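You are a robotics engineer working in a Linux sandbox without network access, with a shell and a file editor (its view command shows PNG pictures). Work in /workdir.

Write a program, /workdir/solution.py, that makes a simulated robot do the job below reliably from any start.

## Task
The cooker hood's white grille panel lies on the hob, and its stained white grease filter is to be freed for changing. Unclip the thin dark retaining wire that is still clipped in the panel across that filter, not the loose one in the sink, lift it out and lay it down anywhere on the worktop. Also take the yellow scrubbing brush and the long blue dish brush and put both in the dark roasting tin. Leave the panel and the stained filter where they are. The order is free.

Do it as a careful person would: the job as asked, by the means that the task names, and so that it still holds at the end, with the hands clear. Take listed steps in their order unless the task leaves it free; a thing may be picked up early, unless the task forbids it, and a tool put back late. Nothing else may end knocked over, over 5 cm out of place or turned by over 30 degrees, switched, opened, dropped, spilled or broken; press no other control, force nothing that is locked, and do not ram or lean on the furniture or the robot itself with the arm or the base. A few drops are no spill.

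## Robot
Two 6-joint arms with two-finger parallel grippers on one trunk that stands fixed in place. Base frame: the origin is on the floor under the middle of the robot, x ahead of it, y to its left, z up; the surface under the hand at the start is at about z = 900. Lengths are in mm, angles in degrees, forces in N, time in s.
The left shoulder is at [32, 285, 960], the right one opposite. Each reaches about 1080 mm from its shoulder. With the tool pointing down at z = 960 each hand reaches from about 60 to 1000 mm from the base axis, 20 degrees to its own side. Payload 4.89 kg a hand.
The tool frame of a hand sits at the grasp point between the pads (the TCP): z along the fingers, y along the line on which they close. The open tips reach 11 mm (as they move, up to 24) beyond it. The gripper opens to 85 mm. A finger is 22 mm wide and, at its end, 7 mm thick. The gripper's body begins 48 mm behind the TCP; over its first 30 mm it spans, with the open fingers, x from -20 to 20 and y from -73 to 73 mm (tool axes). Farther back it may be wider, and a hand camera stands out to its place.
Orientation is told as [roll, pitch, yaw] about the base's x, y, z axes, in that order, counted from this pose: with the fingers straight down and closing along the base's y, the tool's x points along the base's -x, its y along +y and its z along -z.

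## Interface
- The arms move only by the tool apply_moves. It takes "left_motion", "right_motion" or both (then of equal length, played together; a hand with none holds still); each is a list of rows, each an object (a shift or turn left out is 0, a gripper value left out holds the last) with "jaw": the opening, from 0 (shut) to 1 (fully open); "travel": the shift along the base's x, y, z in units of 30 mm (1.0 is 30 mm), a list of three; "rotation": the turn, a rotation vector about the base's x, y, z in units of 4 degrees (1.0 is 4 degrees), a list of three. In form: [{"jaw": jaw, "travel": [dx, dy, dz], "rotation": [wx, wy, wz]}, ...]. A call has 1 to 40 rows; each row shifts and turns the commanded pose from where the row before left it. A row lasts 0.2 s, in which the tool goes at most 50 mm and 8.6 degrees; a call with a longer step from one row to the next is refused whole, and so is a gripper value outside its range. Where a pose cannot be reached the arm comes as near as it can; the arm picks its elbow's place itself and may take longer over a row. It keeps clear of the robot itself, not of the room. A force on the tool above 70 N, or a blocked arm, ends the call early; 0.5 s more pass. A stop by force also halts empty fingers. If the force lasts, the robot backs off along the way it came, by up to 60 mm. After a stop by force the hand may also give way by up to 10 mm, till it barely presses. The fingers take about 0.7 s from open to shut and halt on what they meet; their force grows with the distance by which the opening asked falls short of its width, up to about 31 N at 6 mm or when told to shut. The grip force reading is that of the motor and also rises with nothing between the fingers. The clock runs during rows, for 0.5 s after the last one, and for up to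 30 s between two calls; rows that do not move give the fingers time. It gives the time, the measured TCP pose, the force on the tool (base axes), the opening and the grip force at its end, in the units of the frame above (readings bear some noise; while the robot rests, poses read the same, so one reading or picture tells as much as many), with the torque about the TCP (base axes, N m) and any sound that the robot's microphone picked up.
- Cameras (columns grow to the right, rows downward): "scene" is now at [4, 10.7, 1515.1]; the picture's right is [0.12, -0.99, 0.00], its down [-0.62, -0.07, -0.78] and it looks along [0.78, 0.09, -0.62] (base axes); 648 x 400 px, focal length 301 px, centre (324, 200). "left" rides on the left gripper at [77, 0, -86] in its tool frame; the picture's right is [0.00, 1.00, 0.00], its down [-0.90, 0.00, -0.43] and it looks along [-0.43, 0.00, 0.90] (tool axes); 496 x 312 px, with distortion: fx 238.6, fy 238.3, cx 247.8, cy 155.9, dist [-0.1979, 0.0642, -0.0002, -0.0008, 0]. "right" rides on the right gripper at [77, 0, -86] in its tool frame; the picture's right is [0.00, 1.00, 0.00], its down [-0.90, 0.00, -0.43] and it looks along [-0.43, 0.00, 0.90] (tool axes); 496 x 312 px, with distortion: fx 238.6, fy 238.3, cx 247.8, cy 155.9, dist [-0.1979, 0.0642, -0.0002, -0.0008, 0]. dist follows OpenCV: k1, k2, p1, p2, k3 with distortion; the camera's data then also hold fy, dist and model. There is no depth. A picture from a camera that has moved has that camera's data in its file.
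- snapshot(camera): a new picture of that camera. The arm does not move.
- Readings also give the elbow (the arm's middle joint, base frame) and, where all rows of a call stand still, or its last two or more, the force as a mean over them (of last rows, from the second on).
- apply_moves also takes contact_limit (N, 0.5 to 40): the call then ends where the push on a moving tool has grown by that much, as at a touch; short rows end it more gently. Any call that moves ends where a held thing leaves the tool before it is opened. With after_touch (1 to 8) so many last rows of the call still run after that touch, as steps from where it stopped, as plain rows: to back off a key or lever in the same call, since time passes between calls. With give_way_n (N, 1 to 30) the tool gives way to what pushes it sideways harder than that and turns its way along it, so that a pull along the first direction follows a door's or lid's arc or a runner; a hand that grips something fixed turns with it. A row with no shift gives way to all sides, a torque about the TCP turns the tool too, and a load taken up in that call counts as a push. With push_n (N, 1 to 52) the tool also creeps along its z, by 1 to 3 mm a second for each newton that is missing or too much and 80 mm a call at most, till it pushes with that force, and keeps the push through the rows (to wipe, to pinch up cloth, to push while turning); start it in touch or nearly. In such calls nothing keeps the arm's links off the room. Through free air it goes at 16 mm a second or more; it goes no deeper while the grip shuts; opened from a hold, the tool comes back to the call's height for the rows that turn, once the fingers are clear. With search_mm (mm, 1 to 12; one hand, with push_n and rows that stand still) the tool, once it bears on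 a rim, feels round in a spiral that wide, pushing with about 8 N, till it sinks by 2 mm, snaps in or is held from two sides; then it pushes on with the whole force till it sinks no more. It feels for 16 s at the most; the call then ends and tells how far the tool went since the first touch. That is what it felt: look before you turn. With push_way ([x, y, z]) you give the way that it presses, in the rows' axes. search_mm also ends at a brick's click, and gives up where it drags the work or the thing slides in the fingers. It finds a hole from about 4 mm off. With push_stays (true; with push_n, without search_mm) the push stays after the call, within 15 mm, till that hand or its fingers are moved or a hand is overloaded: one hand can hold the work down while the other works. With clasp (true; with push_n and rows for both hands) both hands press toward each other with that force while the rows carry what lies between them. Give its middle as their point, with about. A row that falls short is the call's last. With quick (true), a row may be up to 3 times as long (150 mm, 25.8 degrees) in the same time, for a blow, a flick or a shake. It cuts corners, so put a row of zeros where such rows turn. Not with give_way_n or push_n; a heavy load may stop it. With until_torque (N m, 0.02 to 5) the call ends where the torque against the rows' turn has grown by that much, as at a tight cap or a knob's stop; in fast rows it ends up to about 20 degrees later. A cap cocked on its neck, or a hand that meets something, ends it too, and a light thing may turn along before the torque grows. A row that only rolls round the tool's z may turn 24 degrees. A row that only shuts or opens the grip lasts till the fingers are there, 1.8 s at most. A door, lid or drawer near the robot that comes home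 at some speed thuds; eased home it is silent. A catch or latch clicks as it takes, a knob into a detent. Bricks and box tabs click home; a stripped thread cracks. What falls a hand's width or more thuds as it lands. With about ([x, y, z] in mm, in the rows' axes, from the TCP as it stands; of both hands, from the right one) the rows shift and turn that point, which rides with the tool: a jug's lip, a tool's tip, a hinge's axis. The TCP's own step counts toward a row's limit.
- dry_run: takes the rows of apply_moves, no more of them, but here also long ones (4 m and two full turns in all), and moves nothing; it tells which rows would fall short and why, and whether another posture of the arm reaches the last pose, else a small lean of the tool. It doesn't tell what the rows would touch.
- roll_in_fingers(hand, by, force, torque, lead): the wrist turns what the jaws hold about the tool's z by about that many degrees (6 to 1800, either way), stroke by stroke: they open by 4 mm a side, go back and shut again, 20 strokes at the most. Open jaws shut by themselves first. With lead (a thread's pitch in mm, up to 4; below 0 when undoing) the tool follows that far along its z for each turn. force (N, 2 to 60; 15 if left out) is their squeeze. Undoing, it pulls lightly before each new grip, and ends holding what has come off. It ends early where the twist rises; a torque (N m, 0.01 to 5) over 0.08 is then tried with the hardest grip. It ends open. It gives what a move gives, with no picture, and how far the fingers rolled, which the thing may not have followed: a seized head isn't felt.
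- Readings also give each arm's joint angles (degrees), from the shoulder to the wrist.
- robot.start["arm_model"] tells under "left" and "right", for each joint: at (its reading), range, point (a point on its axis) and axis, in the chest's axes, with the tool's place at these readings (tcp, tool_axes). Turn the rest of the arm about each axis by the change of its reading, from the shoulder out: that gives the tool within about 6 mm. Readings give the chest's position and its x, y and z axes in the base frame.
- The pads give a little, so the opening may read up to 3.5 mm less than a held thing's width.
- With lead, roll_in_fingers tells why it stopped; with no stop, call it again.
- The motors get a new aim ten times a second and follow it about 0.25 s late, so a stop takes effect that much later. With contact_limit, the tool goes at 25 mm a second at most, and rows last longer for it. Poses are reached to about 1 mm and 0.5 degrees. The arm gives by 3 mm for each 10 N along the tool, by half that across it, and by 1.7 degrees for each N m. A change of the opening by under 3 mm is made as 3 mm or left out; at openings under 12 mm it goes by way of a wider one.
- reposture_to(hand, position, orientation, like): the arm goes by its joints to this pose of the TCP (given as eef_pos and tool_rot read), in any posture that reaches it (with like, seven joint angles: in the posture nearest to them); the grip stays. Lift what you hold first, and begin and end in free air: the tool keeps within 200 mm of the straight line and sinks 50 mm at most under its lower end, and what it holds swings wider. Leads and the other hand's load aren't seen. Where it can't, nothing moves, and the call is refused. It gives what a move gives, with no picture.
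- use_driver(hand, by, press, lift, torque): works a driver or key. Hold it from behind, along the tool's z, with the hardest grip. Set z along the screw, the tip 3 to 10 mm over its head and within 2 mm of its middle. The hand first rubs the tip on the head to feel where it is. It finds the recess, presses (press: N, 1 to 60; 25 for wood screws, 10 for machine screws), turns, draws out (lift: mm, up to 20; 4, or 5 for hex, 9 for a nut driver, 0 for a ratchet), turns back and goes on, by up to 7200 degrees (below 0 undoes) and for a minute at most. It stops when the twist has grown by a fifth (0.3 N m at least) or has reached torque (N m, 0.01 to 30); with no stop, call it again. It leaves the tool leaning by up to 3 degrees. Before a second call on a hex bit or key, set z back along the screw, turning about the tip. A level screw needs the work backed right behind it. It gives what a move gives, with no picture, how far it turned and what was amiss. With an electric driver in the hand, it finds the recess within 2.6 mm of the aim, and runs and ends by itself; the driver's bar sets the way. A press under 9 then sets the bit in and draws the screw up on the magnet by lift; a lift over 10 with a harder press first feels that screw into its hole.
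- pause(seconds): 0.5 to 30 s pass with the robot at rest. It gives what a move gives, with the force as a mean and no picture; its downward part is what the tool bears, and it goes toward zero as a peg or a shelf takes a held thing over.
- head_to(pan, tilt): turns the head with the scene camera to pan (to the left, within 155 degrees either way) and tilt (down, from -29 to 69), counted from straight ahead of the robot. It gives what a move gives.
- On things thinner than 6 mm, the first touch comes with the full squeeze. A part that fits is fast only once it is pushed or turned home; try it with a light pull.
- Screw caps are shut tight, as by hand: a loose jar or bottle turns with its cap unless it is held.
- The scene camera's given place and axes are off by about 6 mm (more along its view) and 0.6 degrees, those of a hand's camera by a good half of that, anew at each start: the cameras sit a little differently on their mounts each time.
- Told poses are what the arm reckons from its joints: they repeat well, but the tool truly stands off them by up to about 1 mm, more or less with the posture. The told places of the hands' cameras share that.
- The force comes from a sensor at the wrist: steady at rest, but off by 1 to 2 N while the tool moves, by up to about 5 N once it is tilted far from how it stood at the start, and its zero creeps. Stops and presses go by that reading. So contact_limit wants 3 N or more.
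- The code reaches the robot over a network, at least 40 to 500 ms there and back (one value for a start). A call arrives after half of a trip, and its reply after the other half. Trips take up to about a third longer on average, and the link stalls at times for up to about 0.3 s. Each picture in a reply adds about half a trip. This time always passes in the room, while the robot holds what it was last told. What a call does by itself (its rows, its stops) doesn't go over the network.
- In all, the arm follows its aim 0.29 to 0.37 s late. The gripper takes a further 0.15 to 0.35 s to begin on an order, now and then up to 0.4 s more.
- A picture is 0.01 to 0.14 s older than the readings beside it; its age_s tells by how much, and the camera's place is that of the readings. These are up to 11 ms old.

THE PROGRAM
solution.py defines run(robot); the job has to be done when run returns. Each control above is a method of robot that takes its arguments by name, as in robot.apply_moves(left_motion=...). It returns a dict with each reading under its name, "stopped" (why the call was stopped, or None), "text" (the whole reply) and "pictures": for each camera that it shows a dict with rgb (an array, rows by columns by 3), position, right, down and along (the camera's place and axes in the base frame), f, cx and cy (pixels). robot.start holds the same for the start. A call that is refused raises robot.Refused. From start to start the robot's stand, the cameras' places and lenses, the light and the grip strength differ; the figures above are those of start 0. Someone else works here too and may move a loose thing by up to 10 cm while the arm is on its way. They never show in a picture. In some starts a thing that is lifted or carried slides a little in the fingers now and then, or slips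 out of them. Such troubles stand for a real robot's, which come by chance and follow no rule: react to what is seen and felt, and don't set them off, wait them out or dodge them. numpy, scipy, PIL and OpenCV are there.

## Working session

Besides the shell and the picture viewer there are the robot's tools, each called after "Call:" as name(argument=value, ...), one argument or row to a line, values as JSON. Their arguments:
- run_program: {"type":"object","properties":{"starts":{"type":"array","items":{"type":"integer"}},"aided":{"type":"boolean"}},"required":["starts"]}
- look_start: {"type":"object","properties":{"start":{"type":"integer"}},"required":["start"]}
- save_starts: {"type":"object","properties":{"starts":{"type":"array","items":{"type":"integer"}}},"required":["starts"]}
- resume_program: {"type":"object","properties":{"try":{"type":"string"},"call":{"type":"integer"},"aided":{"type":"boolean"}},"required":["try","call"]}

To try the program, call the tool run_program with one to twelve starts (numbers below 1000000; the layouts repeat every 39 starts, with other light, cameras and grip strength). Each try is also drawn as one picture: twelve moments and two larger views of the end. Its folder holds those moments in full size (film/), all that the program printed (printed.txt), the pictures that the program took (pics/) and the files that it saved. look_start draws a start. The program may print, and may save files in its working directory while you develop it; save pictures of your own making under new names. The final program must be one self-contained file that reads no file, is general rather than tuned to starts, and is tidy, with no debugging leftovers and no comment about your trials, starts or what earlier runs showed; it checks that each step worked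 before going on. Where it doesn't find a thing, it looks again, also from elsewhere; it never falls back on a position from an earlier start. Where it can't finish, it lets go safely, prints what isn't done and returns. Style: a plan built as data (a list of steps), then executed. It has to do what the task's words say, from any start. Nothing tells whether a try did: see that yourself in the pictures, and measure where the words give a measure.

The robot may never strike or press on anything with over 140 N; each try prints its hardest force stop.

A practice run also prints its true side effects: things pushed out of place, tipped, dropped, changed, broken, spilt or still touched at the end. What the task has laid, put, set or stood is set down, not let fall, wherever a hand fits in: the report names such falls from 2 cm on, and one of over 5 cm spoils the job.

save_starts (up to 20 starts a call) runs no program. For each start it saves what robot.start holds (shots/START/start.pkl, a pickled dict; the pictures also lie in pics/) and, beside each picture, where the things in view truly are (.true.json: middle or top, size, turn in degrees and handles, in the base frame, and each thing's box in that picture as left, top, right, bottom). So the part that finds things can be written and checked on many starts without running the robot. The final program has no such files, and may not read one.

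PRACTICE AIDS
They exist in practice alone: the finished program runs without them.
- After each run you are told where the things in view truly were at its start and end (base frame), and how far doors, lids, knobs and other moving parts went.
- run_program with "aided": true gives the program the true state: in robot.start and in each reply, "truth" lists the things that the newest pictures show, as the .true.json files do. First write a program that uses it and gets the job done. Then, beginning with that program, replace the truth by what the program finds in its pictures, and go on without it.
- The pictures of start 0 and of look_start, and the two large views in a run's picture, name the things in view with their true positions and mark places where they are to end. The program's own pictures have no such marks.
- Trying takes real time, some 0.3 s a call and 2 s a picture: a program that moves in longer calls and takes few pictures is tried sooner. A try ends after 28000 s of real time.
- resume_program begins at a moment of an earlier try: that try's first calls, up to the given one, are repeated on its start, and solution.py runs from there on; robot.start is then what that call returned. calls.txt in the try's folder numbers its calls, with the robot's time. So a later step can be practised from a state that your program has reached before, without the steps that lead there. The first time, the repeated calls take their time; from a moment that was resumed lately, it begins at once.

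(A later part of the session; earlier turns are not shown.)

View /workdir/v/end045.png

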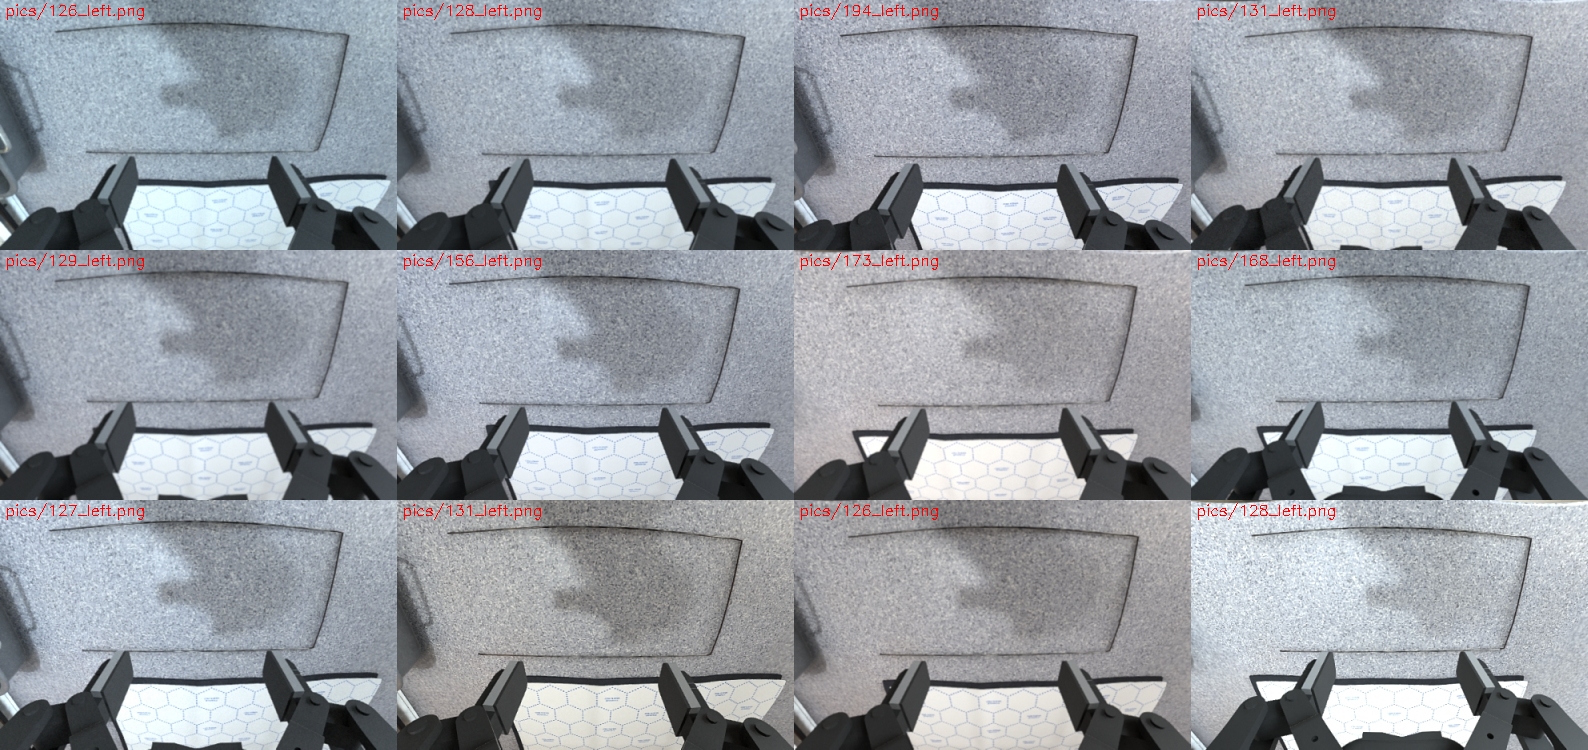

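View /workdir/v/sc045.png

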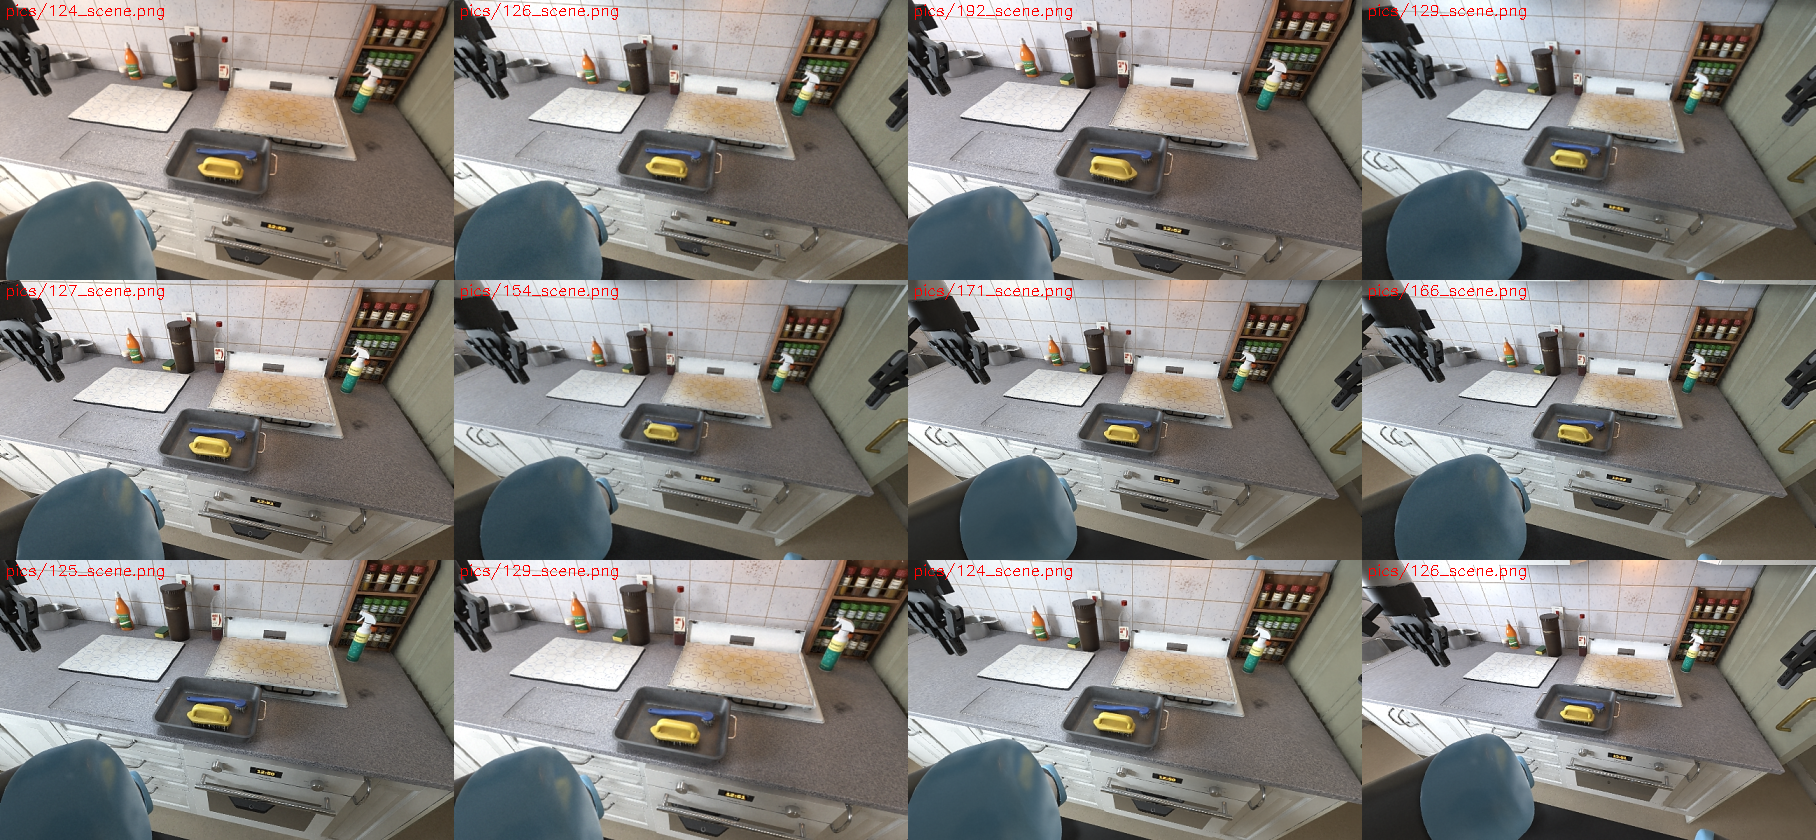

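View /workdir/v/slip045.png

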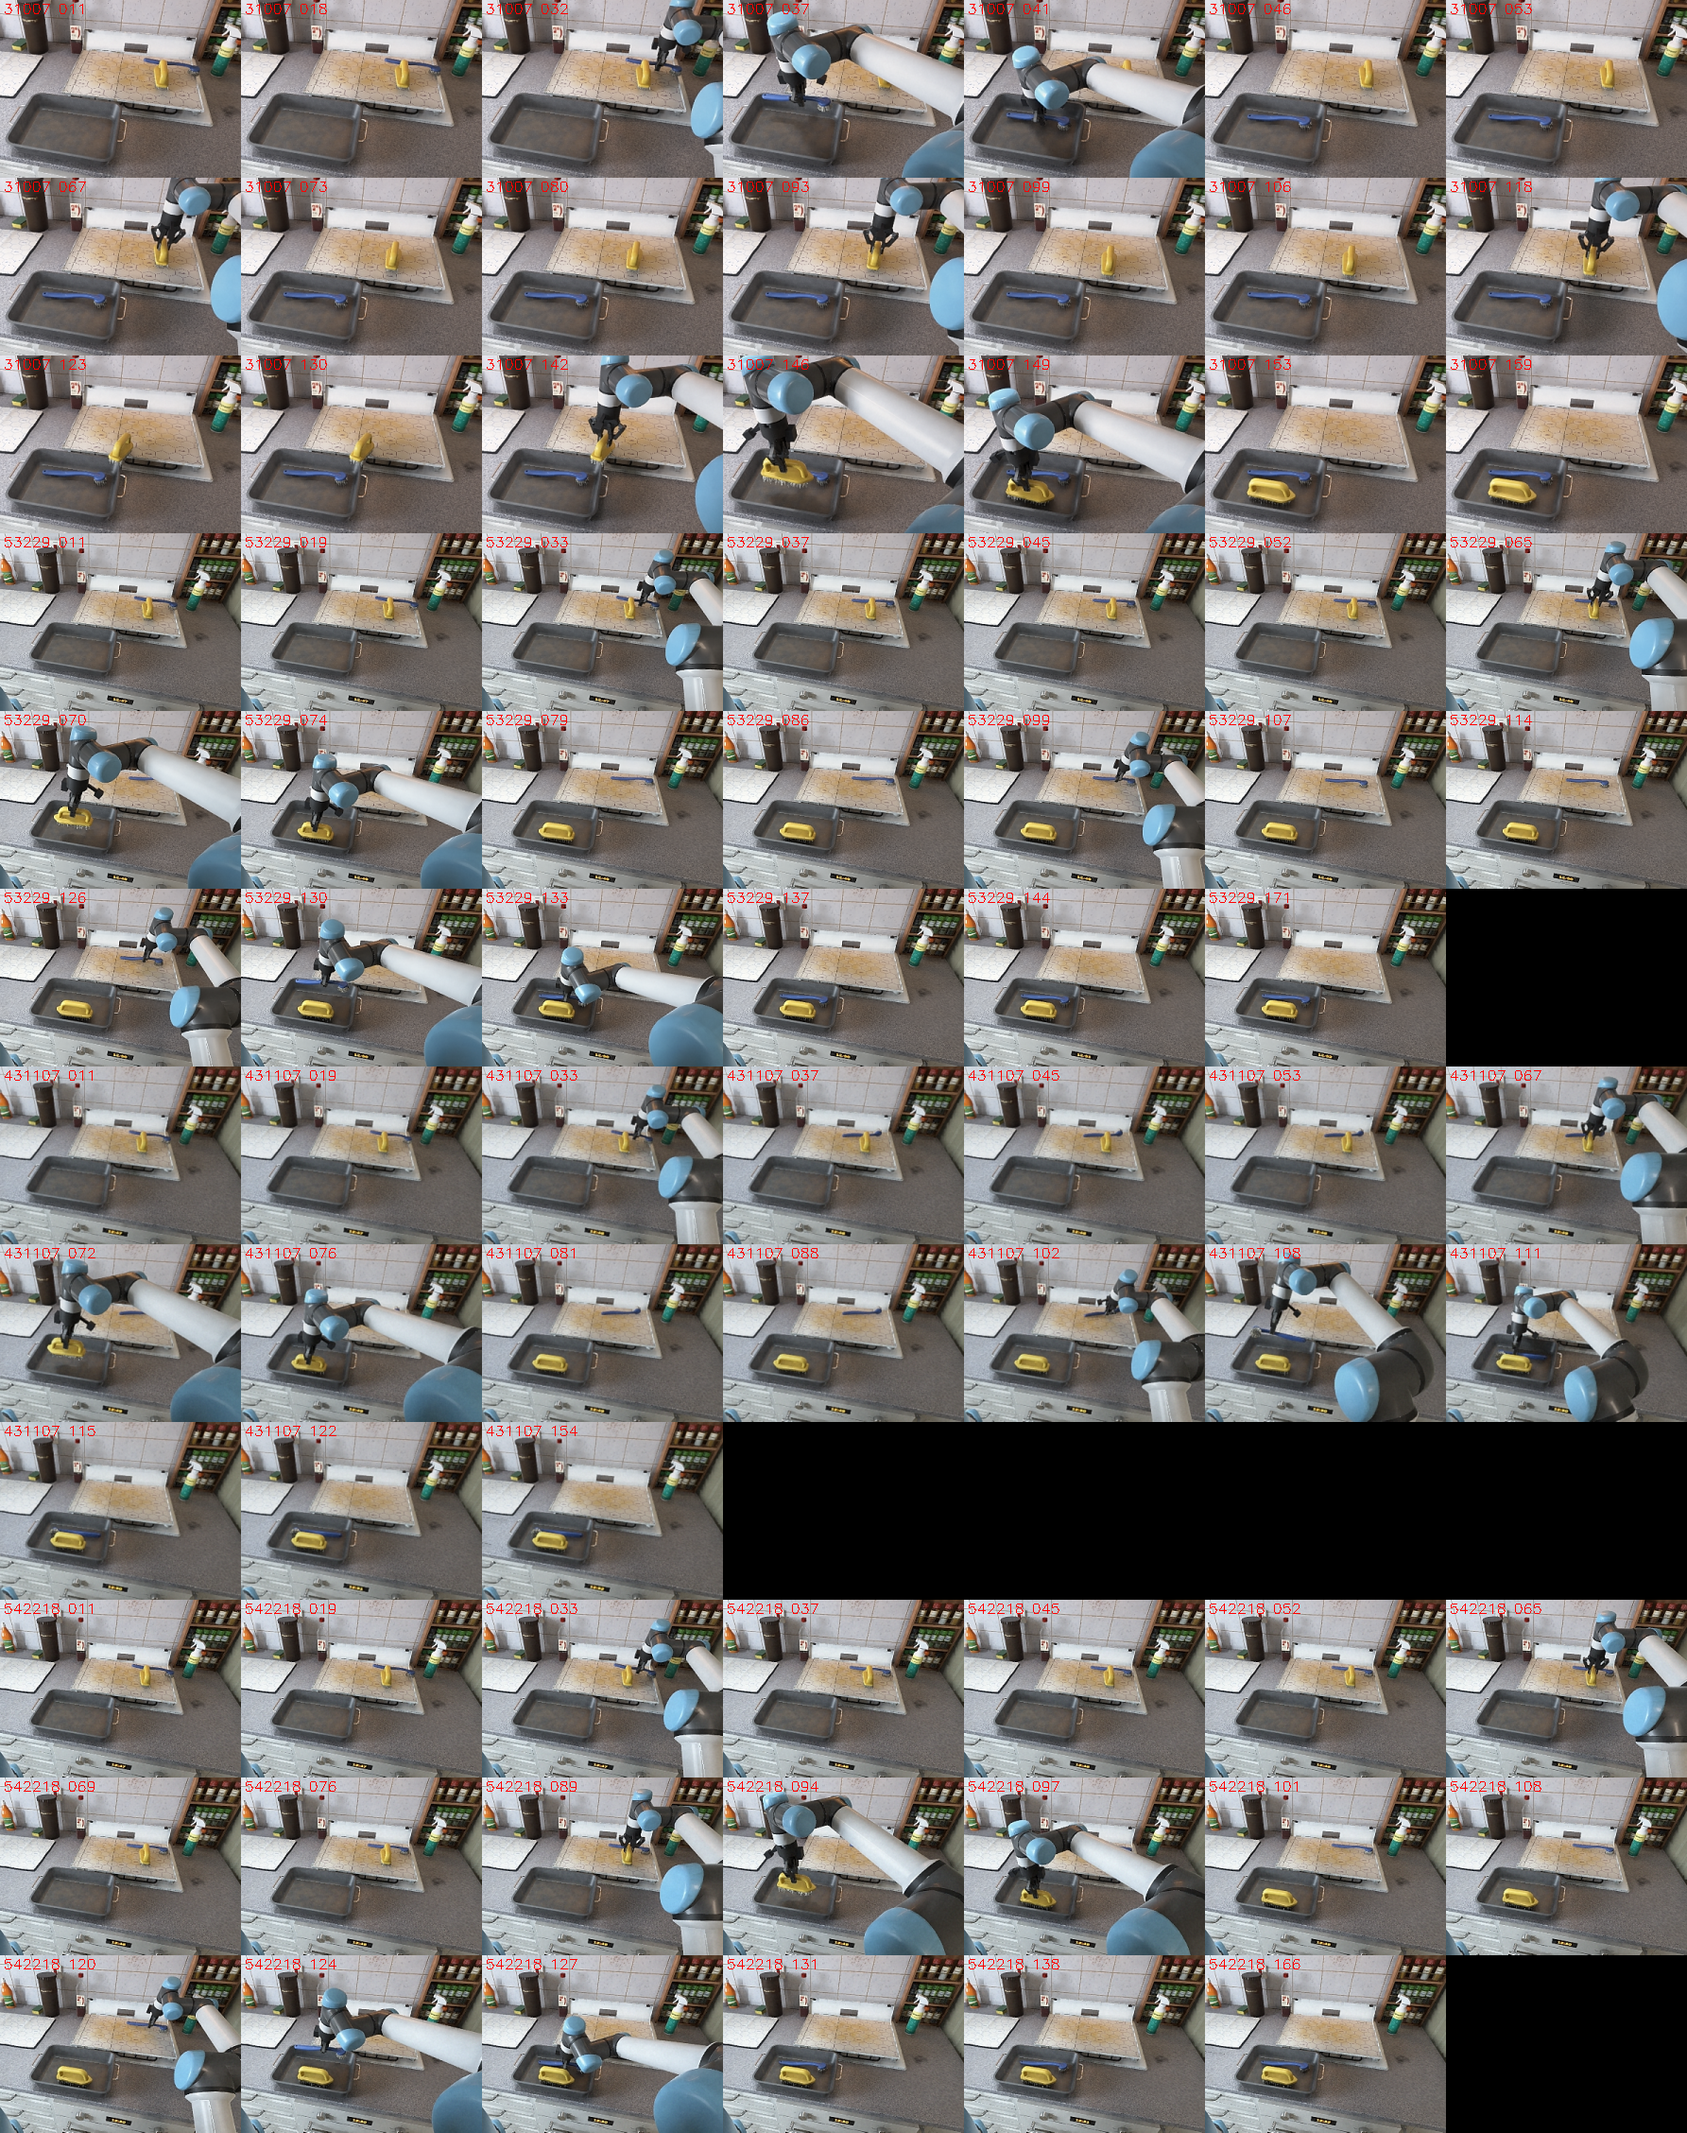

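View /workdir/v/y045.png

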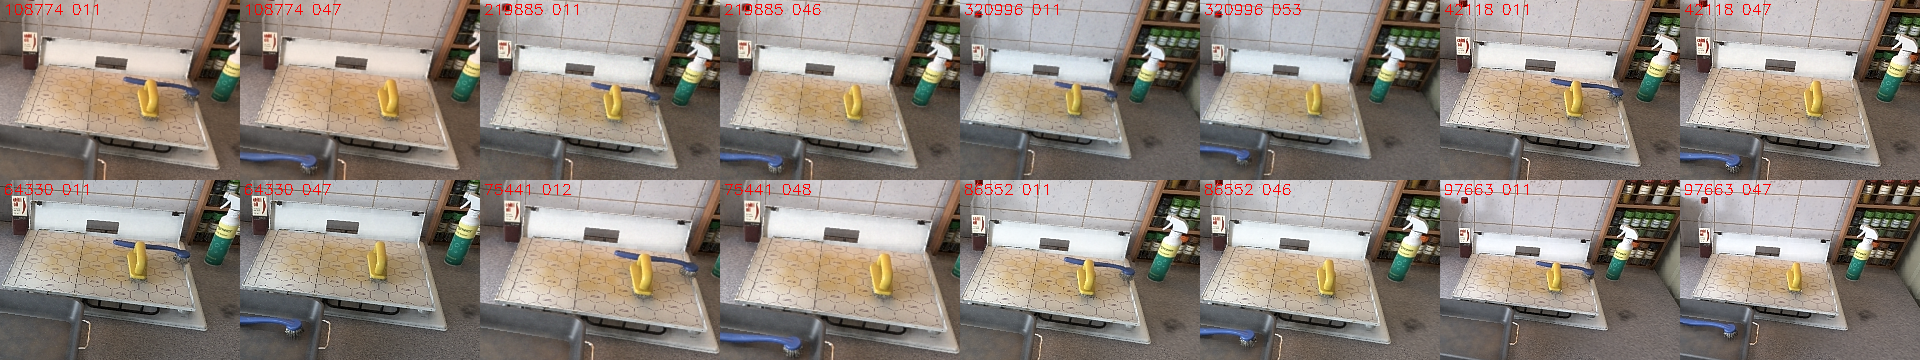

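View /workdir/runs/045_start431107/film.png

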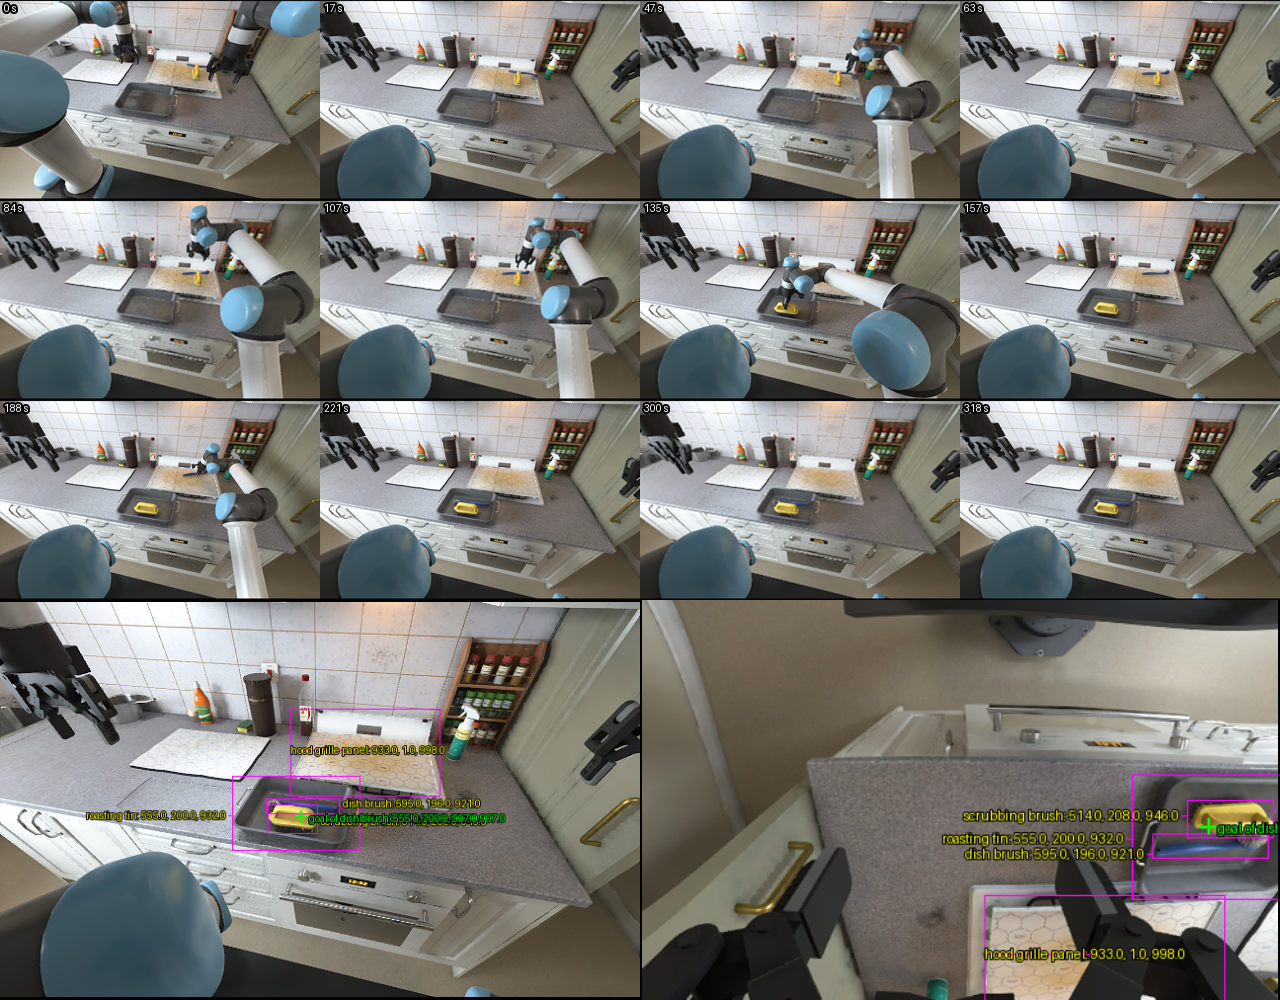

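```bash
cd /workdir && md5sum solution.py final_v3.py runs/044_start14001/solution.py runs/045_start542218/solution.py; grep -nE "note\(|trace\(|open\(|truth|pickle|imwrite|time\.sleep" solution.py; grep -n "print(" solution.py; grep -nE "^(import|from) " solution.py
```

```text
0447f2dfc206352146169b6653cb50aa  solution.py
0447f2dfc206352146169b6653cb50aa  final_v3.py
0447f2dfc206352146169b6653cb50aa  runs/044_start14001/solution.py
0447f2dfc206352146169b6653cb50aa  runs/045_start542218/solution.py
1410:            print(f"{task.goal}: {setback}")
1423:    print("Not done: " + "; ".join(undone) if undone else "Done.")
6:from contextlib import suppress
7:from dataclasses import dataclass
8:from typing import Callable
10:import cv2
11:import numpy as np
12:from scipy.ndimage import gaussian_filter, map_coordinates, maximum_filter1d
13:from scipy.optimize import least_squares
14:from scipy.spatial.distance import cdist
15:from scipy.spatial.transform import Rotation
```

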